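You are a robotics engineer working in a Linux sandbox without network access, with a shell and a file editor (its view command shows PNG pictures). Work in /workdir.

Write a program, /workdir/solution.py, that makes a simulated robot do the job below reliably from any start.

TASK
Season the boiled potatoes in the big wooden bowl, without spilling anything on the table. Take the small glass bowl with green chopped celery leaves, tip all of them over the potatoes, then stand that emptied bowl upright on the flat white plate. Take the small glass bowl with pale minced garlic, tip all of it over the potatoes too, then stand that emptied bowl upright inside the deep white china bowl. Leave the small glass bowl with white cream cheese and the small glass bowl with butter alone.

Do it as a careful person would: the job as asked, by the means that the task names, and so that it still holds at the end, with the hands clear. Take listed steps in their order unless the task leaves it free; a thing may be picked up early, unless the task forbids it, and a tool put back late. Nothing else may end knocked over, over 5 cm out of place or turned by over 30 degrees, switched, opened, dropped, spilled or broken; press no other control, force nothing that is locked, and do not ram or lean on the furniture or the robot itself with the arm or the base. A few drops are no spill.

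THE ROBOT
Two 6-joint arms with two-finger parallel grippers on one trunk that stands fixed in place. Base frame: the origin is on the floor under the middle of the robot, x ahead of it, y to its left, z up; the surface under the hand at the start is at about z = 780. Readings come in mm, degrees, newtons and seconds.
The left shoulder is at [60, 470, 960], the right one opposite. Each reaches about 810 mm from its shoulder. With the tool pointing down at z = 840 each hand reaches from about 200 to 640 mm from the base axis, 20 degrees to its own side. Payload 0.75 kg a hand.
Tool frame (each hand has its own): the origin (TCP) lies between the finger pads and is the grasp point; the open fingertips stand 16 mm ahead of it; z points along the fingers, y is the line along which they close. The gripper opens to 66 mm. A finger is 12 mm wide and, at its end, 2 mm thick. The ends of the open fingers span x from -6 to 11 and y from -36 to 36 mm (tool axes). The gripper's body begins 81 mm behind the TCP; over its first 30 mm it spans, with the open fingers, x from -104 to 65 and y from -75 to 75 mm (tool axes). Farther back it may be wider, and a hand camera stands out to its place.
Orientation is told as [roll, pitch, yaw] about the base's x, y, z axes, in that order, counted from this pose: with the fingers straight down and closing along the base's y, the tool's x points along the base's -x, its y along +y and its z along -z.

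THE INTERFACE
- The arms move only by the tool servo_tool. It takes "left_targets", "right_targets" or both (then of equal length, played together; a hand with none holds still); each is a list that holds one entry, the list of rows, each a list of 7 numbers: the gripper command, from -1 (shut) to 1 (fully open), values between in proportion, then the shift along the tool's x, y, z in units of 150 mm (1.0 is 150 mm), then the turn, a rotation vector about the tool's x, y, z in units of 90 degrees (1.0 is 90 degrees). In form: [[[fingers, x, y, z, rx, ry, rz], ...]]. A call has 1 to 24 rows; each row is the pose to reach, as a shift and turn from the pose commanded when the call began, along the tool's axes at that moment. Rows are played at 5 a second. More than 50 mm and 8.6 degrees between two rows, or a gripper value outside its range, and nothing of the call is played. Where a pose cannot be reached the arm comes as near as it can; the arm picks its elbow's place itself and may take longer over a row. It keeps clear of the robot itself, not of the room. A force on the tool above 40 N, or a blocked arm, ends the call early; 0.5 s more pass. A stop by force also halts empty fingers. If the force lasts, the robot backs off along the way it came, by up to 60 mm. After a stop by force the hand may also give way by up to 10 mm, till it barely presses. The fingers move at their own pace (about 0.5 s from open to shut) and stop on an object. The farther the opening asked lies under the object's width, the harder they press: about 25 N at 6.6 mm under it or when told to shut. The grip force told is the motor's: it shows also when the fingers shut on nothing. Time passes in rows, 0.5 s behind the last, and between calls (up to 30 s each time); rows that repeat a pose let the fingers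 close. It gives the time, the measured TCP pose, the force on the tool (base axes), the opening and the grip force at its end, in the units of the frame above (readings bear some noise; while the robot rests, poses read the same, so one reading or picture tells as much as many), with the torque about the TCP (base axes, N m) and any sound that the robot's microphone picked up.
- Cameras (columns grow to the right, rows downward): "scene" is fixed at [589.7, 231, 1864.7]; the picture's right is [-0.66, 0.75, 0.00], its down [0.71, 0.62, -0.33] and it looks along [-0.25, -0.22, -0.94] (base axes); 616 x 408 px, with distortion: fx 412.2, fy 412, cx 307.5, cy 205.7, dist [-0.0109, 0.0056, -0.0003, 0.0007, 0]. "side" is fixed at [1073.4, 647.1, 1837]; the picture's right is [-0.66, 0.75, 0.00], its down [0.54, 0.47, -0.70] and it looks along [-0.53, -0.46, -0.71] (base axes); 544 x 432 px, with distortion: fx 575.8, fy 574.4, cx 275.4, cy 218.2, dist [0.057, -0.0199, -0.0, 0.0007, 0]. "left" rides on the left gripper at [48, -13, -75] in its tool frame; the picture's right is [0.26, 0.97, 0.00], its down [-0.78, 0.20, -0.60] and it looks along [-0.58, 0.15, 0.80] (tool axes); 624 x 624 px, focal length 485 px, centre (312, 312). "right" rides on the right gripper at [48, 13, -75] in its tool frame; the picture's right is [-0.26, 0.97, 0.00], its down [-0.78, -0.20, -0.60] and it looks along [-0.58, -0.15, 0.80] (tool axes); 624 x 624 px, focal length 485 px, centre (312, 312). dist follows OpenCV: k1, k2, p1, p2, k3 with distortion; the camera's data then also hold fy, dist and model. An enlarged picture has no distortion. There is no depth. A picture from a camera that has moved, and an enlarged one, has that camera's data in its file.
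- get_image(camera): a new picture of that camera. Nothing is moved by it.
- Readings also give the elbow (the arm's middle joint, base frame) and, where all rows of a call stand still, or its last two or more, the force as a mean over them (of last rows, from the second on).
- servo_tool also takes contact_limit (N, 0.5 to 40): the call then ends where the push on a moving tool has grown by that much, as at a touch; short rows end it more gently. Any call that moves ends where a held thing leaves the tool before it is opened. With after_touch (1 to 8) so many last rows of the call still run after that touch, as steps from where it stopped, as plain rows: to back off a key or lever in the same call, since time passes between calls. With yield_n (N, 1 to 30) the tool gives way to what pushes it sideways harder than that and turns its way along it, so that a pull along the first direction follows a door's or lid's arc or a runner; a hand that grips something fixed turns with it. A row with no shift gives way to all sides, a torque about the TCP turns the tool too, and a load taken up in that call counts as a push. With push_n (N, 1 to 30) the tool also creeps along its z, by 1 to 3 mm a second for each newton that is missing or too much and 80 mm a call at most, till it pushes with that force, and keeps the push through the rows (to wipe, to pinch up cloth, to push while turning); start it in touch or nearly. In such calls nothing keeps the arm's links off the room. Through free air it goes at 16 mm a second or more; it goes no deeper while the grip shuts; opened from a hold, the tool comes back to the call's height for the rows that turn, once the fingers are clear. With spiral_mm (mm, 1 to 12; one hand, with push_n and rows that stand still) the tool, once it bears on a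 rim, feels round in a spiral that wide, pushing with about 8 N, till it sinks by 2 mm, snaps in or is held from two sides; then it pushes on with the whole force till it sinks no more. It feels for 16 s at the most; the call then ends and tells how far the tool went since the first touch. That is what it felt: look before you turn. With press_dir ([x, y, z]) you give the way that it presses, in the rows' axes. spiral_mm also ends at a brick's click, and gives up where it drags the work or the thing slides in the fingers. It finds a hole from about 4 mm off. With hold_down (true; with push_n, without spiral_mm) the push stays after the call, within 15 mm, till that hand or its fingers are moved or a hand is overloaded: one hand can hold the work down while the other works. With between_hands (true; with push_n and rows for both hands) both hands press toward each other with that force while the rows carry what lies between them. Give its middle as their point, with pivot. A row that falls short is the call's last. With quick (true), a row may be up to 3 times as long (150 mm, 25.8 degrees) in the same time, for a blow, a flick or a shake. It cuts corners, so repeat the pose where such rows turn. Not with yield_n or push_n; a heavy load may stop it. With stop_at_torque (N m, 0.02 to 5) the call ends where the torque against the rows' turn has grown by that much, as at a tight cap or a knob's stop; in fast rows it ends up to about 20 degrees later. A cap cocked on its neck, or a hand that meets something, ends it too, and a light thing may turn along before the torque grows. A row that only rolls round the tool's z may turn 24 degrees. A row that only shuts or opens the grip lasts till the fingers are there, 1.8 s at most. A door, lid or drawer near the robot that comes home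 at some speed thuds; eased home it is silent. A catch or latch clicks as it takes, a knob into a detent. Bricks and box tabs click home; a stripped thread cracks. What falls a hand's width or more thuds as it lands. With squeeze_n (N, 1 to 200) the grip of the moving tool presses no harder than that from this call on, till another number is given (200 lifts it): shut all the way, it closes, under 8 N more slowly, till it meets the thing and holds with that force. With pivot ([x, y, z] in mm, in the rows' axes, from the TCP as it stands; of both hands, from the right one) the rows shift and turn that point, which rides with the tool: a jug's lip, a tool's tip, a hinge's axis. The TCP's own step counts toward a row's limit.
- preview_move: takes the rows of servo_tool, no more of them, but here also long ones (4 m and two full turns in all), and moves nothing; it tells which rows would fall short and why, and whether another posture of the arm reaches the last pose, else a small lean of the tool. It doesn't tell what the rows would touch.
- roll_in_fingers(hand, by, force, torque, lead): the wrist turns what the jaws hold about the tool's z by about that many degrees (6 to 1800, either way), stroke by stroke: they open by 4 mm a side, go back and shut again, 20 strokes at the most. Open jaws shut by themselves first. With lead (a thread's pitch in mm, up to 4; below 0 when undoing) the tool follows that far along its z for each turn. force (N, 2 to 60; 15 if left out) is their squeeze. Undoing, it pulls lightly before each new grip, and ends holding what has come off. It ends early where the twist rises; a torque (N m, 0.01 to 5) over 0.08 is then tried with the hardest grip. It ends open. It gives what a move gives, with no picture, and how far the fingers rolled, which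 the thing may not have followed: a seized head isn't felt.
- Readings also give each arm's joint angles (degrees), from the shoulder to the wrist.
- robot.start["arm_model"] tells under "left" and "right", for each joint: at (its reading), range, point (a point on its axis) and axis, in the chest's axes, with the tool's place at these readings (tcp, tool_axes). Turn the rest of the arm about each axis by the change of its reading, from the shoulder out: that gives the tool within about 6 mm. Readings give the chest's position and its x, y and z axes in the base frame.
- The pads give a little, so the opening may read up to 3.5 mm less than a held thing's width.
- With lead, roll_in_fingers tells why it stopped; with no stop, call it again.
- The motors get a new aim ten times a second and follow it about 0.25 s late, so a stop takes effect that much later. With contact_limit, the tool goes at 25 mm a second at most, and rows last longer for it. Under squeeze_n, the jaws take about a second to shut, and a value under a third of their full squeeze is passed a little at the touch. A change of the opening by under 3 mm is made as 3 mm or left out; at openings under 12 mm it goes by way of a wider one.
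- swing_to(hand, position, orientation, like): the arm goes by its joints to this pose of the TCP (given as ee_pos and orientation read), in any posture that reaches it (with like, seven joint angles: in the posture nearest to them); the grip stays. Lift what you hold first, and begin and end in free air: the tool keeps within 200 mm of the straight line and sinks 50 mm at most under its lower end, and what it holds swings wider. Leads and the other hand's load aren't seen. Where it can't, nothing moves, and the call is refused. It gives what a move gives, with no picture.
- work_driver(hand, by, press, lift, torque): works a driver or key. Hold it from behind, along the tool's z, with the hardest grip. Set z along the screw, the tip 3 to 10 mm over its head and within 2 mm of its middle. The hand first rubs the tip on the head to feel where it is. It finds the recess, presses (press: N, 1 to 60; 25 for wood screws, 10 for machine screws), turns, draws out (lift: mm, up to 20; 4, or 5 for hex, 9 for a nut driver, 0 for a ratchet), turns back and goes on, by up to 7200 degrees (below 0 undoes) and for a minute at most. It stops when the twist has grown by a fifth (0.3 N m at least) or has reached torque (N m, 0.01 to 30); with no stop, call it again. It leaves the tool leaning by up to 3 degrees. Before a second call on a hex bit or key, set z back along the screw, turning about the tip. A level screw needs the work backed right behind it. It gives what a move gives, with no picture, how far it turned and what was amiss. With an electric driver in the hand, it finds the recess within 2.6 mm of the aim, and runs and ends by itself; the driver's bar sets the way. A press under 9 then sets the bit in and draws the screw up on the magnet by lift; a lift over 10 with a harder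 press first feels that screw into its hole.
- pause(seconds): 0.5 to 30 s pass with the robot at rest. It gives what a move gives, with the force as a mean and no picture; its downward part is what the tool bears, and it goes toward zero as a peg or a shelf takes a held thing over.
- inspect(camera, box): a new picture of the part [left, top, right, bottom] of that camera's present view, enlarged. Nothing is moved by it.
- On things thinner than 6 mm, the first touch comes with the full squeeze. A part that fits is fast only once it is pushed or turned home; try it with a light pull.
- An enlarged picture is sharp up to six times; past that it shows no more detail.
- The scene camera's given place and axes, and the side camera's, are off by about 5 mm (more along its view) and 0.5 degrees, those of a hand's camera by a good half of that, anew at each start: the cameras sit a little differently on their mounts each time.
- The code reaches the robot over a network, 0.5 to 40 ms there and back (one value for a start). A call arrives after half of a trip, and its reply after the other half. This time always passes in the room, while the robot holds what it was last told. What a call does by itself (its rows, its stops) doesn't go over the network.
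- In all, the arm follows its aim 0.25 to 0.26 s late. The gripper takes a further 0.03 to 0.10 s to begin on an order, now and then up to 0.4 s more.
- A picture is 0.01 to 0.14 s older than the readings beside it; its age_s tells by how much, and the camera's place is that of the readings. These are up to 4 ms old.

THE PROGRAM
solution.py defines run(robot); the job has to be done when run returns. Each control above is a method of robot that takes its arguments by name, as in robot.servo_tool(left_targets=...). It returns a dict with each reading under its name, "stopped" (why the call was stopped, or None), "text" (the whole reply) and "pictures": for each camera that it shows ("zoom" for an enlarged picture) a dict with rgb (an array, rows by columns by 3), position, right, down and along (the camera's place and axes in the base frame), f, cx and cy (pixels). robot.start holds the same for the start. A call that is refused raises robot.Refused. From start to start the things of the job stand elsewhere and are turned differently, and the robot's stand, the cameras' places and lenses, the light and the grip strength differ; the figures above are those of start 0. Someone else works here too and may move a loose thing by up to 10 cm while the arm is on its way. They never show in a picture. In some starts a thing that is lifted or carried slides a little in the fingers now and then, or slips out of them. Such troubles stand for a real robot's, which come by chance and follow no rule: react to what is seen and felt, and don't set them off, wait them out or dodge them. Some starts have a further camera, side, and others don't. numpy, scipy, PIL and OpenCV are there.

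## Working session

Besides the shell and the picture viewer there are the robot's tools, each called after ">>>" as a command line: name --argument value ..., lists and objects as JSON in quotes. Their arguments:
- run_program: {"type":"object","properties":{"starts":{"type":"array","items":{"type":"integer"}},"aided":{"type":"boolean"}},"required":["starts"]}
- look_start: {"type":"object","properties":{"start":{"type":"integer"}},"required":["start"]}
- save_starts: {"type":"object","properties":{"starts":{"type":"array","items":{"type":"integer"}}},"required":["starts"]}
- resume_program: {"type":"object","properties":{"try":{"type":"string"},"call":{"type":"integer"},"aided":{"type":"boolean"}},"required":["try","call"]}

Start 0 reads:
clock: 0.0
left_ee_pos: [267.7, 113.1, 1109.1]
left_orientation: [0.6, 0.3, -0.1]
left_wrist_force: [0.8, 0.1, 0.1]
left_wrist_torque: [0.05, -0.05, 0.02]
left_opening: 66.1
left_grasp_force: 0.0
left_joint angles: [59.8, 12.6, 0.0, 64.2, 0.0, 104.0, 59.7]
left_elbow: [122.1, 363.0, 1239.9]
right_ee_pos: [277.4, -84.9, 1130.2]
right_orientation: [-0.5, 0.3, 0.0]
right_wrist_force: [0.9, 0.0, 0.6]
right_wrist_torque: [0.0, 0.01, -0.02]
right_opening: 66.1
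right_grasp_force: 0.0
right_joint angles: [60.6, 21.8, 0.0, 46.0, 0.0, 112.8, 60.5]
right_elbow: [141.9, -325.0, 1216.1]
chest position: [0.2, 0.1, 960.0]
chest axes: [[1.0, 0.0, 0.0], [0.0, 1.0, 0.0], [0.0, 0.0, 1.0]]
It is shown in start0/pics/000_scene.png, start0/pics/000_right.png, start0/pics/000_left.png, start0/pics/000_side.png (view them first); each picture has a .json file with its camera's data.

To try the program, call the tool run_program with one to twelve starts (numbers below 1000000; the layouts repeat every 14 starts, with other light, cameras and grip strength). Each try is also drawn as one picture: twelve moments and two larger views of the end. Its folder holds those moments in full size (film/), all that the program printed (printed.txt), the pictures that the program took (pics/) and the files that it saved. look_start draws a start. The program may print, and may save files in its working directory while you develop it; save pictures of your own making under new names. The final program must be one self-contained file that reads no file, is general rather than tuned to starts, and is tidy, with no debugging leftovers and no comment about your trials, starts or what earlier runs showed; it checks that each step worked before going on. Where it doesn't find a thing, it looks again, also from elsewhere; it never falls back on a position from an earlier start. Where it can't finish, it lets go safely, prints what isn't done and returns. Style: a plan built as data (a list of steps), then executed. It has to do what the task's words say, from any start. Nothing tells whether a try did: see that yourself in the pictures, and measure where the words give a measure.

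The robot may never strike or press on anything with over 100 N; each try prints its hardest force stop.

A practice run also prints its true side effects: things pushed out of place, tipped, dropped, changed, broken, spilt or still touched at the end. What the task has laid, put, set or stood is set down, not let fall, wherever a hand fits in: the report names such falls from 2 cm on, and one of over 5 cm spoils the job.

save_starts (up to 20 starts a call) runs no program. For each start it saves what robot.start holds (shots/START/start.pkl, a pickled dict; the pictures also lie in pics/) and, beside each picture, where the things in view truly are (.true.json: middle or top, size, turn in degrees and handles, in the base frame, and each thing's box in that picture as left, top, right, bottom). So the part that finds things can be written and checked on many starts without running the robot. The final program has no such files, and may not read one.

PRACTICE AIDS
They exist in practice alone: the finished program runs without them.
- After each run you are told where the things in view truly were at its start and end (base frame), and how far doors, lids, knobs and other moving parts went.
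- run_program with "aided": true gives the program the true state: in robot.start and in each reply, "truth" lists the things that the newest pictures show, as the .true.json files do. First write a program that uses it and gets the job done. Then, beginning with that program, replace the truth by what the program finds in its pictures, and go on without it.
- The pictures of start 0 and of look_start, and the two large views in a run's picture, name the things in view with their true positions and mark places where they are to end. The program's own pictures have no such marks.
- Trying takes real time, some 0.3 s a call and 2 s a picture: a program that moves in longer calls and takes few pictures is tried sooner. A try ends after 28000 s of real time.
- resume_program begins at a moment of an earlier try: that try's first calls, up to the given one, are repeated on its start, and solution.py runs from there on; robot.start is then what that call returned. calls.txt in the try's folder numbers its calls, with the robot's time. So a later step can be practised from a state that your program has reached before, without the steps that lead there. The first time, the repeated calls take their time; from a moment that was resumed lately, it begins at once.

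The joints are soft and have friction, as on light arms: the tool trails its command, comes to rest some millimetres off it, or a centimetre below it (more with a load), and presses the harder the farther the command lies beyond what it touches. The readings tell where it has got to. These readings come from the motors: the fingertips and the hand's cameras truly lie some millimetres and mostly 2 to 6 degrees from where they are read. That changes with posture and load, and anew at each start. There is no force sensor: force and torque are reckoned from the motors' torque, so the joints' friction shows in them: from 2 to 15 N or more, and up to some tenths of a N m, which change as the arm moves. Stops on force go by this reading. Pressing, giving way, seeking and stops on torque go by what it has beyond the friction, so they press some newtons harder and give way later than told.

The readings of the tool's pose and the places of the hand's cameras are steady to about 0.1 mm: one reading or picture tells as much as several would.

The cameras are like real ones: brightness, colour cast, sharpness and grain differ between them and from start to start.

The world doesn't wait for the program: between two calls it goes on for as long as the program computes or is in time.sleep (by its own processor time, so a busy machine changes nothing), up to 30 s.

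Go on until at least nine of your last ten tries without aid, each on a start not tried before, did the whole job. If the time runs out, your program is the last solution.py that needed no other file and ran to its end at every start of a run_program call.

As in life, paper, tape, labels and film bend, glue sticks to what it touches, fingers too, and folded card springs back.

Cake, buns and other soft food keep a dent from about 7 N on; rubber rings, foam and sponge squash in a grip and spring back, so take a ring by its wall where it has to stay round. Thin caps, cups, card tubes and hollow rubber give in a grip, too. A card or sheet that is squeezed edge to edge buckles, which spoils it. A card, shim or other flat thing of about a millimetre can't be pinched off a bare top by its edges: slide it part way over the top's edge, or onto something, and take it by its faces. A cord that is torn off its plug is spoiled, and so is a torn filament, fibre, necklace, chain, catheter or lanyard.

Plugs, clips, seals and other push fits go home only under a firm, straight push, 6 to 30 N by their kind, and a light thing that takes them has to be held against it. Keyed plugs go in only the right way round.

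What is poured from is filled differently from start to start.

```bash
cd /workdir; ls -laR . | head -60; cat start0/pics/*.json; nproc; free -g; python3 -c "import cv2, scipy, numpy; print(cv2.__version__, scipy.__version__, numpy.__version__)"; pip list 2>/dev/null
```

```text
.:
total 16
drwxr-xr-x  4 agent agent 4096 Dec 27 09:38 .
drwxr-xr-x 22 root  root  4096 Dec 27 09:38 ..
drwxr-xr-x  2 agent agent 4096 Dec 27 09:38 pics
drwxr-xr-x  3 agent agent 4096 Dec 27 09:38 start0

./pics:
total 8
drwxr-xr-x 2 agent agent 4096 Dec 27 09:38 .
drwxr-xr-x 4 agent agent 4096 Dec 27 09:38 ..

./start0:
total 12
drwxr-xr-x 3 agent agent 4096 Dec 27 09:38 .
drwxr-xr-x 4 agent agent 4096 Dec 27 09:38 ..
drwxr-xr-x 2 agent agent 4096 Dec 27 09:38 pics

./start0/pics:
total 1808
drwxr-xr-x 2 agent agent   4096 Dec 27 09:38 .
drwxr-xr-x 3 agent agent   4096 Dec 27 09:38 ..
-rw-r--r-- 1 agent agent    196 Jan  1  1970 000_left.json
-rw-r--r-- 1 agent agent 642241 Jan  1  1970 000_left.png
-rw-r--r-- 1 agent agent    196 Jan  1  1970 000_right.json
-rw-r--r-- 1 agent agent 472367 Jan  1  1970 000_right.png
-rw-r--r-- 1 agent agent    275 Jan  1  1970 000_scene.json
-rw-r--r-- 1 agent agent 373238 Jan  1  1970 000_scene.png
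-rw-r--r-- 1 agent agent    269 Jan  1  1970 000_side.json
-rw-r--r-- 1 agent agent 330773 Jan  1  1970 000_side.png
{"position": [220.0, 100.3, 1183.7], "right": [-0.2519, 0.9677, 0.0119], "down": [0.7801, 0.1957, 0.5943], "along": [0.5728, 0.1589, -0.8042], "f": 484.7, "cx": 312.0, "cy": 312.0, "age_s": 0.034}{"position": [230.2, -70.6, 1204.9], "right": [0.257, 0.9663, -0.0107], "down": [0.7789, -0.2005, 0.5943], "along": [0.572, -0.1611, -0.8042], "f": 484.7, "cx": 312.0, "cy": 312.0, "age_s": 0.031}{"position": [589.7, 231.0, 1864.7], "right": [-0.6606, 0.7508, 0.0], "down": [0.7087, 0.6235, -0.3301], "along": [-0.2478, -0.2181, -0.9439], "f": 412.2, "cx": 307.5, "cy": 205.7, "fy": 412.0, "dist": [-0.0109, 0.0056, -0.0003, 0.0007, 0], "model": "radial", "age_s": 0.037}{"position": [1073.4, 647.1, 1837.0], "right": [-0.6567, 0.7541, 0.0], "down": [0.5354, 0.4663, -0.7042], "along": [-0.531, -0.4625, -0.71], "f": 575.8, "cx": 275.4, "cy": 218.2, "fy": 574.4, "dist": [0.057, -0.0199, -0.0, 0.0007, 0], "model": "radial", "age_s": 0.043}2
               total        used        free      shared  buff/cache   available
Mem:               3           0           3           0           0           3
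Swap:              0           0           0
4.12.0 1.16.1 2.3.5
```

View /workdir/start0/pics/000_scene.png

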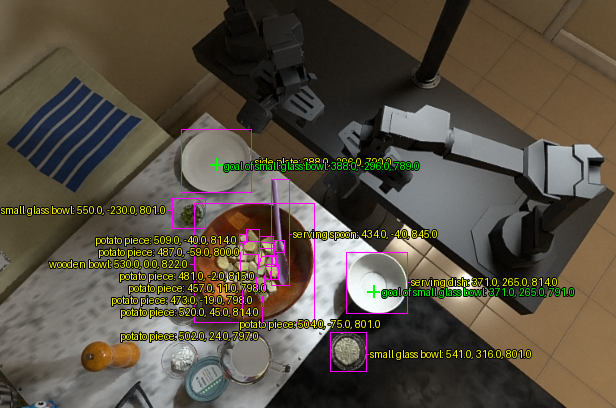

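View /workdir/start0/pics/000_side.png

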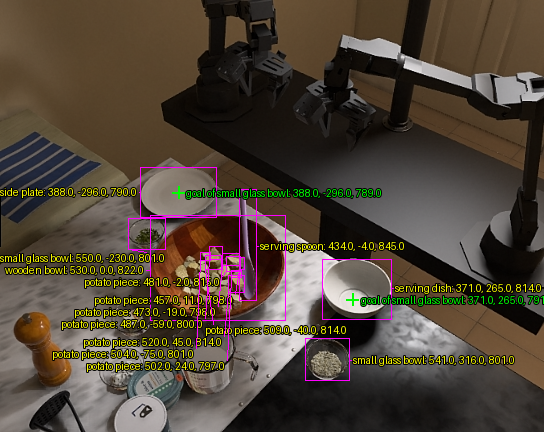

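View /workdir/start0/pics/000_left.png

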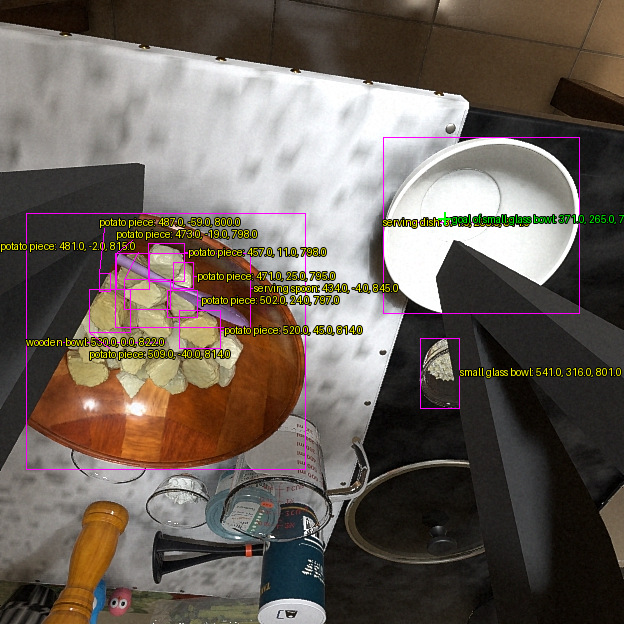

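View /workdir/start0/pics/000_right.png

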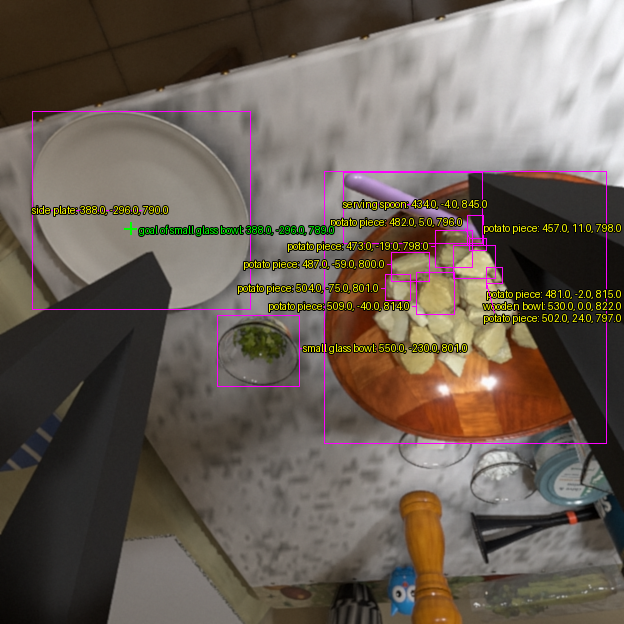

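>>> save_starts --starts '[0,1,2,3,4,5,6,7,8,9,10,11,12,13,14,15,16,17,18,19]'

```text
shots/0: start.pkl, pics/000_scene.true.json, pics/000_right.true.json, pics/000_left.true.json, pics/000_side.true.json
shots/1: start.pkl, pics/000_scene.true.json, pics/000_right.true.json, pics/000_left.true.json, pics/000_side.true.json
shots/2: start.pkl, pics/000_scene.true.json, pics/000_right.true.json, pics/000_left.true.json, pics/000_side.true.json
shots/3: start.pkl, pics/000_scene.true.json, pics/000_right.true.json, pics/000_left.true.json, pics/000_side.true.json
shots/4: start.pkl, pics/000_scene.true.json, pics/000_right.true.json, pics/000_left.true.json, pics/000_side.true.json
shots/5: start.pkl, pics/000_scene.true.json, pics/000_right.true.json, pics/000_left.true.json, pics/000_side.true.json
shots/6: start.pkl, pics/000_scene.true.json, pics/000_right.true.json, pics/000_left.true.json, pics/000_side.true.json
shots/7: start.pkl, pics/000_scene.true.json, pics/000_right.true.json, pics/000_left.true.json, pics/000_side.true.json
shots/8: start.pkl, pics/000_scene.true.json, pics/000_right.true.json, pics/000_left.true.json, pics/000_side.true.json
shots/9: start.pkl, pics/000_scene.true.json, pics/000_right.true.json, pics/000_left.true.json, pics/000_side.true.json
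shots/10: start.pkl, pics/000_scene.true.json, pics/000_right.true.json, pics/000_left.true.json, pics/000_side.true.json
shots/11: start.pkl, pics/000_scene.true.json, pics/000_right.true.json, pics/000_left.true.json, pics/000_side.true.json
shots/12: start.pkl, pics/000_scene.true.json, pics/000_right.true.json, pics/000_left.true.json, pics/000_side.true.json
shots/13: start.pkl, pics/000_scene.true.json, pics/000_right.true.json, pics/000_left.true.json, pics/000_side.true.json
shots/14: start.pkl, pics/000_scene.true.json, pics/000_right.true.json, pics/000_left.true.json, pics/000_side.true.json
shots/15: start.pkl, pics/000_scene.true.json, pics/000_right.true.json, pics/000_left.true.json, pics/000_side.true.json
shots/16: start.pkl, pics/000_scene.true.json, pics/000_right.true.json, pics/000_left.true.json, pics/000_side.true.json
shots/17: start.pkl, pics/000_scene.true.json, pics/000_right.true.json, pics/000_left.true.json, pics/000_side.true.json
shots/18: start.pkl, pics/000_scene.true.json, pics/000_right.true.json, pics/000_left.true.json, pics/000_side.true.json
shots/19: start.pkl, pics/000_scene.true.json, pics/000_right.true.json, pics/000_left.true.json, pics/000_side.true.json
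```

```bash
cd /workdir; ls shots/0/pics; cat shots/0/pics/000_scene.true.json; python3 -c "
import pickle
s=pickle.load(open('shots/0/start.pkl','rb'))
for k,v in s.items():
    if k=='pictures':
        for c,p in v.items(): print(c,{a:(b if a!='rgb' else b.shape) for a,b in p.items()})
    else: print(k,v)
"
```

```text
000_left.json
000_left.png
000_left.true.json
000_right.json
000_right.png
000_right.true.json
000_scene.json
000_scene.png
000_scene.true.json
000_side.json
000_side.png
000_side.true.json
{"time_s": 0.0, "things": [{"name": "small glass bowl", "centre": [550.0, -230.0, 801.0], "size": [87.0, 87.0, 42.0], "yaw": -90.0, "tilt": 0, "foot_top_z": [780.0, 822.0], "box": [172, 198, 205, 228]}, {"name": "wooden bowl", "centre": [530.0, 0.0, 822.0], "size": [296.0, 296.0, 85.0], "yaw": -90.0, "tilt": 0, "foot_top_z": [780.0, 865.0], "box": [194, 203, 314, 322]}, {"name": "side plate", "centre": [388.0, -296.0, 790.0], "size": [200.0, 197.0, 20.0], "yaw": 93.0, "tilt": 0, "foot_top_z": [780.0, 800.0], "box": [181, 129, 251, 192]}, {"name": "small glass bowl", "centre": [541.0, 316.0, 801.0], "size": [87.0, 87.0, 42.0], "yaw": -7.0, "tilt": 0, "foot_top_z": [780.0, 822.0], "box": [330, 332, 366, 371]}, {"name": "serving dish", "centre": [371.0, 265.0, 814.0], "size": [150.0, 148.0, 68.0], "yaw": 61.0, "tilt": 0, "foot_top_z": [780.0, 848.0], "box": [346, 252, 407, 313]}, {"name": "serving spoon", "centre": [434.0, -4.0, 845.0], "size": [274.0, 41.0, 13.0], "yaw": -134.0, "tilt": 41, "foot_top_z": [778.0, 911.0], "box": [271, 179, 289, 285]}, {"name": "potato piece", "centre": [457.0, 11.0, 798.0], "size": [32.0, 30.0, 25.0], "yaw": -89.0, "tilt": 16, "foot_top_z": [781.0, 815.0], "box": [273, 240, 284, 252]}, {"name": "potato piece", "centre": [481.0, -2.0,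 815.0], "size": [34.0, 30.0, 28.0], "yaw": -97.0, "tilt": 19, "foot_top_z": [795.0, 834.0], "box": [261, 242, 274, 256]}, {"name": "potato piece", "centre": [471.0, 25.0, 795.0], "size": [19.0, 22.0, 22.0], "yaw": -89.0, "tilt": 11, "foot_top_z": [781.0, 809.0]}, {"name": "potato piece", "centre": [473.0, -19.0, 798.0], "size": [31.0, 38.0, 28.0], "yaw": -93.0, "tilt": 5, "foot_top_z": [782.0, 814.0], "box": [259, 236, 273, 248]}, {"name": "potato piece", "centre": [487.0, -59.0, 800.0], "size": [34.0, 26.0, 28.0], "yaw": -90.0, "tilt": 7, "foot_top_z": [783.0, 816.0], "box": [246, 229, 259, 241]}, {"name": "potato piece", "centre": [509.0, -40.0, 814.0], "size": [33.0, 36.0, 25.0], "yaw": -89.0, "tilt": 11, "foot_top_z": [798.0, 829.0], "box": [243, 241, 257, 254]}, {"name": "potato piece", "centre": [520.0, 45.0, 814.0], "size": [36.0, 33.0, 26.0], "yaw": -86.0, "tilt": 8, "foot_top_z": [798.0, 830.0], "box": [265, 264, 278, 279]}, {"name": "potato piece", "centre": [482.0, 5.0, 796.0], "size": [21.0, 25.0, 21.0], "yaw": -92.0, "tilt": 1, "foot_top_z": [785.0, 807.0]}, {"name": "potato piece", "centre": [504.0, -75.0, 801.0], "size": [23.0, 25.0, 27.0], "yaw": -92.0, "tilt": 3, "foot_top_z": [787.0, 816.0], "box": [239, 234, 247, 242]}, {"name": "potato piece", "centre": [502.0, 24.0, 797.0], "size": [29.0, 36.0, 24.0], "yaw": -91.0, "tilt": 0, "foot_top_z": [785.0, 809.0], "box": [265, 255, 276, 266]}]}stopped None
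text clock: 0.0
left_ee_pos: [267.7, 113.1, 1109.1]
left_orientation: [0.6, 0.3, -0.1]
left_wrist_force: [0.8, 0.1, 0.1]
left_wrist_torque: [0.05, -0.05, 0.02]
left_opening: 66.1
left_grasp_force: 0.0
left_joint angles: [59.8, 12.6, 0.0, 64.2, 0.0, 104.0, 59.7]
left_elbow: [122.1, 363.0, 1239.9]
right_ee_pos: [277.4, -84.9, 1130.2]
right_orientation: [-0.5, 0.3, 0.0]
right_wrist_force: [0.9, 0.0, 0.6]
right_wrist_torque: [0.0, 0.01, -0.02]
right_opening: 66.1
right_grasp_force: 0.0
right_joint angles: [60.6, 21.8, 0.0, 46.0, 0.0, 112.8, 60.5]
right_elbow: [141.9, -325.0, 1216.1]
chest position: [0.2, 0.1, 960.0]
chest axes: [[1.0, 0.0, 0.0], [0.0, 1.0, 0.0], [0.0, 0.0, 1.0]]
clock 0.0
left_ee_pos [267.7, 113.1, 1109.1]
left_orientation [0.6, 0.3, -0.1]
left_wrist_force [0.8, 0.1, 0.1]
left_wrist_torque [0.05, -0.05, 0.02]
left_opening 66.1
left_grasp_force 0.0
left_joint angles [59.8, 12.6, 0.0, 64.2, 0.0, 104.0, 59.7]
left_elbow [122.1, 363.0, 1239.9]
right_ee_pos [277.4, -84.9, 1130.2]
right_orientation [-0.5, 0.3, 0.0]
right_wrist_force [0.9, 0.0, 0.6]
right_wrist_torque [0.0, 0.01, -0.02]
right_opening 66.1
right_grasp_force 0.0
right_joint angles [60.6, 21.8, 0.0, 46.0, 0.0, 112.8, 60.5]
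right_elbow [141.9, -325.0, 1216.1]
chest position [0.2, 0.1, 960.0]
chest axes [[1.0, 0.0, 0.0], [0.0, 1.0, 0.0], [0.0, 0.0, 1.0]]
scene {'position': array([ 589.7,  231. , 1864.7]), 'right': array([-0.6606,  0.7508,  0.    ]), 'down': array([ 0.7087,  0.6235, -0.3301]), 'along': array([-0.2478, -0.2181, -0.9439]), 'f': 412.2, 'cx': 307.5, 'cy': 205.7, 'fy': 412.0, 'dist': array([-0.0109,  0.0056, -0.0003,  0.0007,  0.    ]), 'model': 'radial', 'age_s': 0.037, 'rgb': (408, 616, 3)}
right {'position': array([ 230.2,  -70.6, 1204.9]), 'right': array([ 0.257 ,  0.9663, -0.0107]), 'down': array([ 0.7789, -0.2005,  0.5943]), 'along': array([ 0.572 , -0.1611, -0.8042]), 'f': 484.7, 'cx': 312.0, 'cy': 312.0, 'age_s': 0.031, 'rgb': (624, 624, 3)}
left {'position': array([ 220. ,  100.3, 1183.7]), 'right': array([-0.2519,  0.9677,  0.0119]), 'down': array([0.7801, 0.1957, 0.5943]), 'along': array([ 0.5728,  0.1589, -0.8042]), 'f': 484.7, 'cx': 312.0, 'cy': 312.0, 'age_s': 0.034, 'rgb': (624, 624, 3)}
side {'position': array([1073.4,  647.1, 1837. ]), 'right': array([-0.6567,  0.7541,  0.    ]), 'down': array([ 0.5354,  0.4663, -0.7042]), 'along': array([-0.531 , -0.4625, -0.71  ]), 'f': 575.8, 'cx': 275.4, 'cy': 218.2, 'fy': 574.4, 'dist': array([ 0.057 , -0.0199, -0.    ,  0.0007,  0.    ]), 'model': 'radial', 'age_s': 0.043, 'rgb': (432, 544, 3)}
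arm_model {'left': {'at': [59.84, 12.58, 0.0, 64.15, -0.01, 103.98, 59.66], 'range': [[-175.0, 175.0], [-104.0, 70.0], [0.0, 0.0], [2.0, 178.0], [-175.0, 175.0], [-105.0, 126.0], [-175.0, 175.0]], 'point': [[60.0, 470.0, -48.0], [60.0, 470.0, 0.0], [60.0, 470.0, 0.0], [122.0, 363.3, 279.8], [219.8, 195.0, 325.7], [268.7, 110.8, 348.7], [268.1, 111.9, 244.0]], 'axis': [[0.0, 0.0, -1.0], [0.8646, 0.5024, 0.0], [0.0, 0.0, 0.0], [0.8646, 0.5024, 0.0], [-0.489, 0.8415, -0.2295], [0.8646, 0.5024, 0.0001], [0.0061, -0.0108, 0.9999]], 'slides': [False, False, False, False, False, False, False], 'tcp': [267.6, 113.0, 149.0], 'tool_axes': [[-1.0, 0.0022, 0.0054], [0.0023, 0.9999, 0.0108], [-0.0053, 0.0108, -0.9999]]}, 'right': {'at': [60.58, 21.79, 0.0, 46.02, 0.03, 112.83, 60.5], 'range': [[-175.0, 175.0], [-104.0, 70.0], [0.0, 0.0], [2.0, 178.0], [-175.0, 175.0], [-105.0, 126.0], [-175.0, 175.0]], 'point': [[60.0, -470.0, -48.1], [60.0, -470.0, 0.0], [60.0, -470.0, 0.0], [141.9, -324.8, 256.4], [232.8, -163.5, 332.0], [278.3, -82.9, 369.8], [277.7, -83.9, 265.0]], 'axis': [[0.0, 0.0, 1.0], [-0.8711, 0.4912, 0.0], [0.0, 0.0, 0.0], [-0.8711, 0.4912, 0.0], [0.4548, 0.8065, 0.3777], [-0.8711, 0.491, 0.0004], [-0.0059, -0.0095, -0.9999]], 'slides': [False, False, False, False, False, False, False], 'tcp': [277.2, -84.8, 170.0], 'tool_axes': [[-1.0, -0.0008, 0.0051], [-0.0008, 1.0, -0.0095], [-0.0051, -0.0095, -0.9999]]}}
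```

```bash
cd /workdir; python3 -c "
import pickle,json,glob
for i in range(20):
    s=pickle.load(open(f'shots/{i}/start.pkl','rb'))
    print('== start',i, list(s['pictures']) if 'pictures' in s else [k for k in s if isinstance(s[k],dict)], s['chest position'], s['chest axes'][0], s['left_ee_pos'], s['right_ee_pos'])
    P=s.get('pictures',s)
    print('   scene',P['scene']['position'],P['scene']['along'],P['scene']['f'],P['scene']['rgb'].shape)
    seen={}
    for f in glob.glob(f'shots/{i}/pics/*.true.json'):
        for t in json.load(open(f))['things']:
            if 'potato' in t['name']: continue
            seen[(t['name'],tuple(t['centre']))]=t
    for k,t in sorted(seen.items()): print('   ',t['name'],t['centre'],t['size'],t['yaw'],t['foot_top_z'])
"
```

```text
== start 0 ['scene', 'right', 'left', 'side'] [0.2, 0.1, 960.0] [1.0, 0.0, 0.0] [267.7, 113.1, 1109.1] [277.4, -84.9, 1130.2]
   scene [ 589.7  231.  1864.7] [-0.2478 -0.2181 -0.9439] 412.2 (408, 616, 3)
    serving dish [371.0, 265.0, 814.0] [150.0, 148.0, 68.0] 61.0 [780.0, 848.0]
    serving spoon [434.0, -4.0, 845.0] [274.0, 41.0, 13.0] -134.0 [778.0, 911.0]
    side plate [388.0, -296.0, 790.0] [200.0, 197.0, 20.0] 93.0 [780.0, 800.0]
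    small glass bowl [541.0, 316.0, 801.0] [87.0, 87.0, 42.0] -7.0 [780.0, 822.0]
    small glass bowl [550.0, -230.0, 801.0] [87.0, 87.0, 42.0] -90.0 [780.0, 822.0]
    wooden bowl [530.0, 0.0, 822.0] [296.0, 296.0, 85.0] -90.0 [780.0, 865.0]
== start 1 ['scene', 'right', 'left', 'side'] [0.0, -0.0, 959.9] [1.0, 0.0, 0.0] [260.3, 128.2, 1140.9] [262.9, -121.8, 1109.0]
   scene [ 505.6  -83.5 1892.5] [-0.1328  0.0846 -0.9875] 524.8 (408, 616, 3)
    serving dish [330.0, 312.0, 814.0] [150.0, 148.0, 68.0] -25.0 [780.0, 848.0]
    serving spoon [384.0, -4.0, 845.0] [274.0, 41.0, 13.0] -134.0 [778.0, 911.0]
    side plate [345.0, -240.0, 790.0] [200.0, 197.0, 20.0] -90.0 [780.0, 800.0]
    small glass bowl [490.0, 230.0, 801.0] [87.0, 87.0, 42.0] -90.0 [780.0, 822.0]
    small glass bowl [500.0, -230.0, 801.0] [87.0, 87.0, 42.0] -90.0 [780.0, 822.0]
    wooden bowl [480.0, 0.0, 822.0] [296.0, 296.0, 85.0] -90.0 [780.0, 865.0]
== start 2 ['scene', 'right', 'left', 'side'] [-0.1, -0.1, 959.8] [1.0, 0.0, 0.0] [265.3, 117.6, 1109.1] [332.4, -714.1, 1098.7]
   scene [ 675.1 -341.3 1990.8] [-0.2887  0.1305 -0.9485] 438.3 (408, 616, 3)
    serving dish [358.0, 255.0, 814.0] [150.0, 148.0, 68.0] 161.0 [780.0, 848.0]
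    serving spoon [434.0, -4.0, 845.0] [274.0, 41.0, 13.0] -134.0 [778.0, 911.0]
    side plate [372.0, -261.0, 790.0] [200.0, 197.0, 20.0] -89.0 [780.0, 800.0]
    small glass bowl [543.0, 277.0, 801.0] [87.0, 87.0, 42.0] -84.0 [780.0, 822.0]
    small glass bowl [550.0, -230.0, 801.0] [87.0, 87.0, 42.0] -90.0 [780.0, 822.0]
    wooden bowl [530.0, 0.0, 822.0] [296.0, 296.0, 85.0] -90.0 [780.0, 865.0]
== start 3 ['scene', 'right', 'left', 'side'] [0.0, 0.0, 959.9] [1.0, -0.0002, 0.0] [313.2, 166.3, 1108.8] [269.3, -107.9, 1135.2]
   scene [ 576.7  274.3 1852.6] [-0.1766 -0.2498 -0.952 ] 516.7 (408, 616, 3)
    serving dish [366.0, 296.0, 814.0] [150.0, 148.0, 68.0] -111.0 [780.0, 848.0]
    serving spoon [434.0, -4.0, 845.0] [274.0, 41.0, 13.0] -134.0 [778.0, 911.0]
    side plate [395.0, -240.0, 790.0] [200.0, 197.0, 20.0] -90.0 [780.0, 800.0]
    small glass bowl [545.0, 264.0, 801.0] [87.0, 87.0, 42.0] 3.0 [780.0, 822.0]
    small glass bowl [550.0, -230.0, 801.0] [87.0, 87.0, 42.0] -90.0 [780.0, 822.0]
    wooden bowl [530.0, 0.0, 822.0] [296.0, 296.0, 85.0] -90.0 [780.0, 865.0]
== start 4 ['scene', 'right', 'left', 'side'] [0.0, 0.1, 960.0] [1.0, -0.0002, 0.0] [261.1, 126.3, 1109.4] [270.4, -104.5, 1108.8]
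   scene [ 313.6 -125.7 1897. ] [ 0.0064  0.1792 -0.9838] 406.7 (408, 616, 3)
    serving dish [307.0, 306.0, 814.0] [150.0, 148.0, 68.0] 73.0 [780.0, 848.0]
    serving spoon [384.0, -4.0, 845.0] [274.0, 41.0, 13.0] -134.0 [778.0, 911.0]
    side plate [345.0, -240.0, 790.0] [200.0, 197.0, 20.0] -90.0 [780.0, 800.0]
    small glass bowl [477.0, 334.0, 801.0] [87.0, 87.0, 42.0] -55.0 [780.0, 822.0]
    small glass bowl [500.0, -230.0, 801.0] [87.0, 87.0, 42.0] -90.0 [780.0, 822.0]
    wooden bowl [480.0, 0.0, 822.0] [296.0, 296.0, 85.0] -90.0 [780.0, 865.0]
== start 5 ['scene', 'right', 'left', 'side'] [-0.0, 0.1, 960.0] [1.0, 0.0, 0.0] [299.1, 190.0, 1109.5] [285.5, -52.7, 1108.5]
   scene [ 594.1  154.8 2250. ] [-0.2182 -0.0437 -0.9749] 538.3 (408, 616, 3)
    serving dish [319.0, 395.0, 814.0] [150.0, 148.0, 68.0] -16.0 [780.0, 848.0]
    serving spoon [384.0, 46.0, 845.0] [274.0, 41.0, 13.0] -134.0 [778.0, 911.0]
    side plate [345.0, -190.0, 790.0] [200.0, 197.0, 20.0] -90.0 [780.0, 800.0]
    small glass bowl [478.0, 346.0, 801.0] [87.0, 87.0, 42.0] 94.0 [780.0, 822.0]
    small glass bowl [500.0, -180.0, 801.0] [87.0, 87.0, 42.0] -90.0 [780.0, 822.0]
    wooden bowl [480.0, 50.0, 822.0] [296.0, 296.0, 85.0] -90.0 [780.0, 865.0]
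== start 6 ['scene', 'right', 'left', 'side'] [0.0, 0.1, 960.1] [1.0, 0.0, 0.0] [291.8, 201.3, 1110.6] [281.8, -69.3, 1108.7]
   scene [ 584.6 -184.7 1843.5] [-0.2296  0.2384 -0.9436] 402.3 (408, 616, 3)
    serving dish [361.0, 325.0, 814.0] [150.0, 148.0, 68.0] -64.0 [780.0, 848.0]
    serving spoon [434.0, 46.0, 845.0] [274.0, 41.0, 13.0] -134.0 [778.0, 911.0]
    side plate [395.0, -190.0, 790.0] [200.0, 197.0, 20.0] -90.0 [780.0, 800.0]
    small glass bowl [534.0, 372.0, 801.0] [87.0, 87.0, 42.0] -26.0 [780.0, 822.0]
    small glass bowl [550.0, -180.0, 801.0] [87.0, 87.0, 42.0] -90.0 [780.0, 822.0]
    wooden bowl [530.0, 50.0, 822.0] [296.0, 296.0, 85.0] -90.0 [780.0, 865.0]
== start 7 ['scene', 'right', 'left', 'side'] [0.0, -0.1, 960.0] [1.0, -0.0002, 0.0] [262.7, 123.2, 1109.5] [343.7, -701.0, 1093.1]
   scene [ 453.4  -55.8 2069. ] [ 0.0363  0.0814 -0.996 ] 413.0 (408, 616, 3)
    serving dish [407.0, 279.0, 814.0] [150.0, 148.0, 68.0] -162.0 [780.0, 848.0]
    serving spoon [484.0, -4.0, 845.0] [274.0, 41.0, 13.0] -134.0 [778.0, 911.0]
    side plate [445.0, -240.0, 790.0] [200.0, 197.0, 20.0] -90.0 [780.0, 800.0]
    small glass bowl [588.0, 363.0, 801.0] [87.0, 87.0, 42.0] -141.0 [780.0, 822.0]
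    small glass bowl [600.0, -230.0, 801.0] [87.0, 87.0, 42.0] -90.0 [780.0, 822.0]
    wooden bowl [580.0, 0.0, 822.0] [296.0, 296.0, 85.0] -90.0 [780.0, 865.0]
== start 8 ['scene', 'right', 'left', 'side'] [-0.1, -0.1, 960.3] [1.0, 0.0, 0.0] [262.6, 123.4, 1129.6] [281.6, -70.2, 1108.4]
   scene [ 603.2 -141.7 1870.7] [-0.2178  0.1981 -0.9557] 394.2 (408, 616, 3)
    serving dish [410.0, 364.0, 814.0] [150.0, 148.0, 68.0] 73.0 [780.0, 848.0]
    serving spoon [484.0, 46.0, 845.0] [274.0, 41.0, 13.0] -134.0 [778.0, 911.0]
    side plate [445.0, -190.0, 790.0] [200.0, 197.0, 20.0] -90.0 [780.0, 800.0]
    small glass bowl [593.0, 293.0, 801.0] [87.0, 87.0, 42.0] -13.0 [780.0, 822.0]
    small glass bowl [600.0, -180.0, 801.0] [87.0, 87.0, 42.0] -90.0 [780.0, 822.0]
    wooden bowl [580.0, 50.0, 822.0] [296.0, 296.0, 85.0] -90.0 [780.0, 865.0]
== start 9 ['scene', 'right', 'left', 'side'] [-0.1, 0.0, 960.1] [1.0, -0.0002, 0.0] [262.4, 124.1, 1109.5] [277.8, -84.7, 1109.1]
   scene [ 524.  -168.4 1852.2] [-0.1549  0.1467 -0.977 ] 453.7 (408, 616, 3)
    serving dish [380.0, 240.0, 814.0] [150.0, 148.0, 68.0] -90.0 [780.0, 848.0]
    serving spoon [434.0, -4.0, 845.0] [274.0, 41.0, 13.0] -134.0 [778.0, 911.0]
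    side plate [395.0, -240.0, 790.0] [200.0, 197.0, 20.0] -90.0 [780.0, 800.0]
    small glass bowl [530.0, 257.0, 801.0] [87.0, 87.0, 42.0] 130.0 [780.0, 822.0]
    small glass bowl [550.0, -230.0, 801.0] [87.0, 87.0, 42.0] -90.0 [780.0, 822.0]
    wooden bowl [530.0, 0.0, 822.0] [296.0, 296.0, 85.0] -90.0 [780.0, 865.0]
== start 10 ['scene', 'right', 'left', 'side'] [0.1, -0.1, 959.8] [1.0, -0.0002, 0.0] [266.5, 115.5, 1109.8] [338.2, -706.4, 1094.4]
   scene [ 727.5 -108.2 2012.8] [-0.264  -0.0454 -0.9635] 459.5 (408, 616, 3)
    serving dish [417.0, 321.0, 814.0] [150.0, 148.0, 68.0] 1.0 [780.0, 848.0]
    serving spoon [484.0, -4.0, 845.0] [274.0, 41.0, 13.0] -134.0 [778.0, 911.0]
    side plate [426.0, -287.0, 790.0] [200.0, 197.0, 20.0] -102.0 [780.0, 800.0]
    small glass bowl [584.0, 313.0, 801.0] [87.0, 87.0, 42.0] 74.0 [780.0, 822.0]
    small glass bowl [600.0, -230.0, 801.0] [87.0, 87.0, 42.0] -90.0 [780.0, 822.0]
    wooden bowl [580.0, 0.0, 822.0] [296.0, 296.0, 85.0] -90.0 [780.0, 865.0]
== start 11 ['scene', 'right', 'left', 'side'] [0.0, 0.0, 960.0] [1.0, 0.0, 0.0] [308.3, 174.4, 1110.1] [358.6, -680.5, 1095.4]
   scene [ 661.7 -288.7 2028. ] [-0.2828  0.1553 -0.9465] 434.6 (408, 616, 3)
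    serving dish [428.0, 317.0, 814.0] [150.0, 148.0, 68.0] -56.0 [780.0, 848.0]
    serving spoon [484.0, 46.0, 845.0] [274.0, 41.0, 13.0] -134.0 [778.0, 911.0]
    side plate [445.0, -190.0, 790.0] [200.0, 197.0, 20.0] -90.0 [780.0, 800.0]
    small glass bowl [590.0, 359.0, 801.0] [87.0, 87.0, 42.0] -176.0 [780.0, 822.0]
    small glass bowl [600.0, -180.0, 801.0] [87.0, 87.0, 42.0] -90.0 [780.0, 822.0]
    wooden bowl [580.0, 50.0, 822.0] [296.0, 296.0, 85.0] -90.0 [780.0, 865.0]
== start 12 ['scene', 'right', 'left', 'side'] [0.1, -0.1, 960.1] [1.0, -0.0002, 0.0] [271.9, 101.6, 1109.8] [332.2, -714.4, 1095.8]
   scene [ 859.6 -472.2 2279.3] [-0.3843  0.1922 -0.903 ] 538.3 (408, 616, 3)
    serving dish [402.0, 280.0, 814.0] [150.0, 148.0, 68.0] -89.0 [780.0, 848.0]
    serving spoon [434.0, -4.0, 845.0] [274.0, 41.0, 13.0] -134.0 [778.0, 911.0]
    side plate [395.0, -240.0, 790.0] [200.0, 197.0, 20.0] -90.0 [780.0, 800.0]
    small glass bowl [540.0, 230.0, 801.0] [87.0, 87.0, 42.0] -90.0 [780.0, 822.0]
    small glass bowl [550.0, -230.0, 801.0] [87.0, 87.0, 42.0] -90.0 [780.0, 822.0]
    wooden bowl [530.0, 0.0, 822.0] [296.0, 296.0, 85.0] -90.0 [780.0, 865.0]
== start 13 ['scene', 'right', 'left', 'side'] [0.0, 0.1, 960.0] [1.0, 0.0, 0.0] [315.7, 161.6, 1109.7] [273.4, -96.0, 1109.3]
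   scene [ 760.1   76.4 1899.4] [-0.316  -0.0014 -0.9488] 527.9 (408, 616, 3)
    serving dish [426.0, 400.0, 814.0] [150.0, 148.0, 68.0] -78.0 [780.0, 848.0]
    serving spoon [484.0, 46.0, 845.0] [274.0, 41.0, 13.0] -134.0 [778.0, 911.0]
    side plate [425.0, -238.0, 790.0] [200.0, 197.0, 20.0] -100.0 [780.0, 800.0]
    small glass bowl [590.0, 264.0, 801.0] [87.0, 87.0, 42.0] -170.0 [780.0, 822.0]
    small glass bowl [600.0, -180.0, 801.0] [87.0, 87.0, 42.0] -90.0 [780.0, 822.0]
    wooden bowl [580.0, 50.0, 822.0] [296.0, 296.0, 85.0] -90.0 [780.0, 865.0]
== start 14 ['scene', 'right', 'left', 'side'] [-0.1, 0.1, 960.1] [1.0, -0.0002, 0.0] [306.8, 177.5, 1109.3] [269.0, -108.6, 1109.8]
   scene [ 701.   132.9 1855.4] [-0.342  -0.1356 -0.9299] 467.5 (408, 616, 3)
    serving dish [371.0, 265.0, 814.0] [150.0, 148.0, 68.0] 61.0 [780.0, 848.0]
    serving spoon [434.0, -4.0, 845.0] [274.0, 41.0, 13.0] -134.0 [778.0, 911.0]
    side plate [388.0, -296.0, 790.0] [200.0, 197.0, 20.0] 93.0 [780.0, 800.0]
    small glass bowl [541.0, 316.0, 801.0] [87.0, 87.0, 42.0] -7.0 [780.0, 822.0]
    small glass bowl [550.0, -230.0, 801.0] [87.0, 87.0, 42.0] -90.0 [780.0, 822.0]
    wooden bowl [530.0, 0.0, 822.0] [296.0, 296.0, 85.0] -90.0 [780.0, 865.0]
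== start 15 ['scene', 'right', 'left', 'side'] [0.0, 0.0, 960.1] [1.0, 0.0, 0.0] [262.9, 122.6, 1109.5] [273.0, -99.0, 1130.2]
   scene [ 487.3  -17.4 2255.2] [-0.1336  0.0185 -0.9909] 538.3 (408, 616, 3)
    serving dish [330.0, 312.0, 814.0] [150.0, 148.0, 68.0] -25.0 [780.0, 848.0]
    serving spoon [384.0, -4.0, 845.0] [274.0, 41.0, 13.0] -134.0 [778.0, 911.0]
    side plate [345.0, -240.0, 790.0] [200.0, 197.0, 20.0] -90.0 [780.0, 800.0]
    small glass bowl [490.0, 230.0, 801.0] [87.0, 87.0, 42.0] -90.0 [780.0, 822.0]
    small glass bowl [500.0, -230.0, 801.0] [87.0, 87.0, 42.0] -90.0 [780.0, 822.0]
    wooden bowl [480.0, 0.0, 822.0] [296.0, 296.0, 85.0] -90.0 [780.0, 865.0]
== start 16 ['scene', 'right', 'left', 'side'] [0.1, -0.1, 959.8] [1.0, 0.0, 0.0] [259.2, 129.9, 1109.3] [332.5, -713.9, 1098.4]
   scene [ 445.6 -461.6 2003.1] [-0.0949  0.3621 -0.9273] 492.4 (408, 616, 3)Traceback (most recent call last):
  File "<string>", line 13, in <module>
    for k,t in sorted(seen.items()): print('   ',t['name'],t['centre'],t['size'],t['yaw'],t['foot_top_z'])
                                                                       ~^^^^^^^^
KeyError: 'size'
```

```bash
cd /workdir; mkdir -p tmp; cat > mont.py <<'E'
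import pickle,cv2,numpy as np,sys
def mont(ims,cols,w=None):
    h=max(i.shape[0] for i in ims); w=max(i.shape[1] for i in ims)
    rows=(len(ims)+cols-1)//cols
    M=np.zeros((rows*h,cols*w,3),np.uint8)
    for k,i in enumerate(ims):
        r,c=divmod(k,cols); M[r*h:r*h+i.shape[0],c*w:c*w+i.shape[1]]=i
    return M
if __name__=='__main__':
    for name,rng in (('a',range(0,6)),('b',range(6,14))):
        ims=[]
        for i in rng:
            s=pickle.load(open(f'shots/{i}/start.pkl','rb'))
            im=s.get('pictures',s)['scene']['rgb'][:,:,::-1].copy()
            cv2.putText(im,str(i),(5,25),0,0.9,(0,255,255),2)
            ims.append(im)
        cv2.imwrite(f'tmp/scene_{name}.png',mont(ims,3))
E
python3 mont.py
```

```text
(no output)
```

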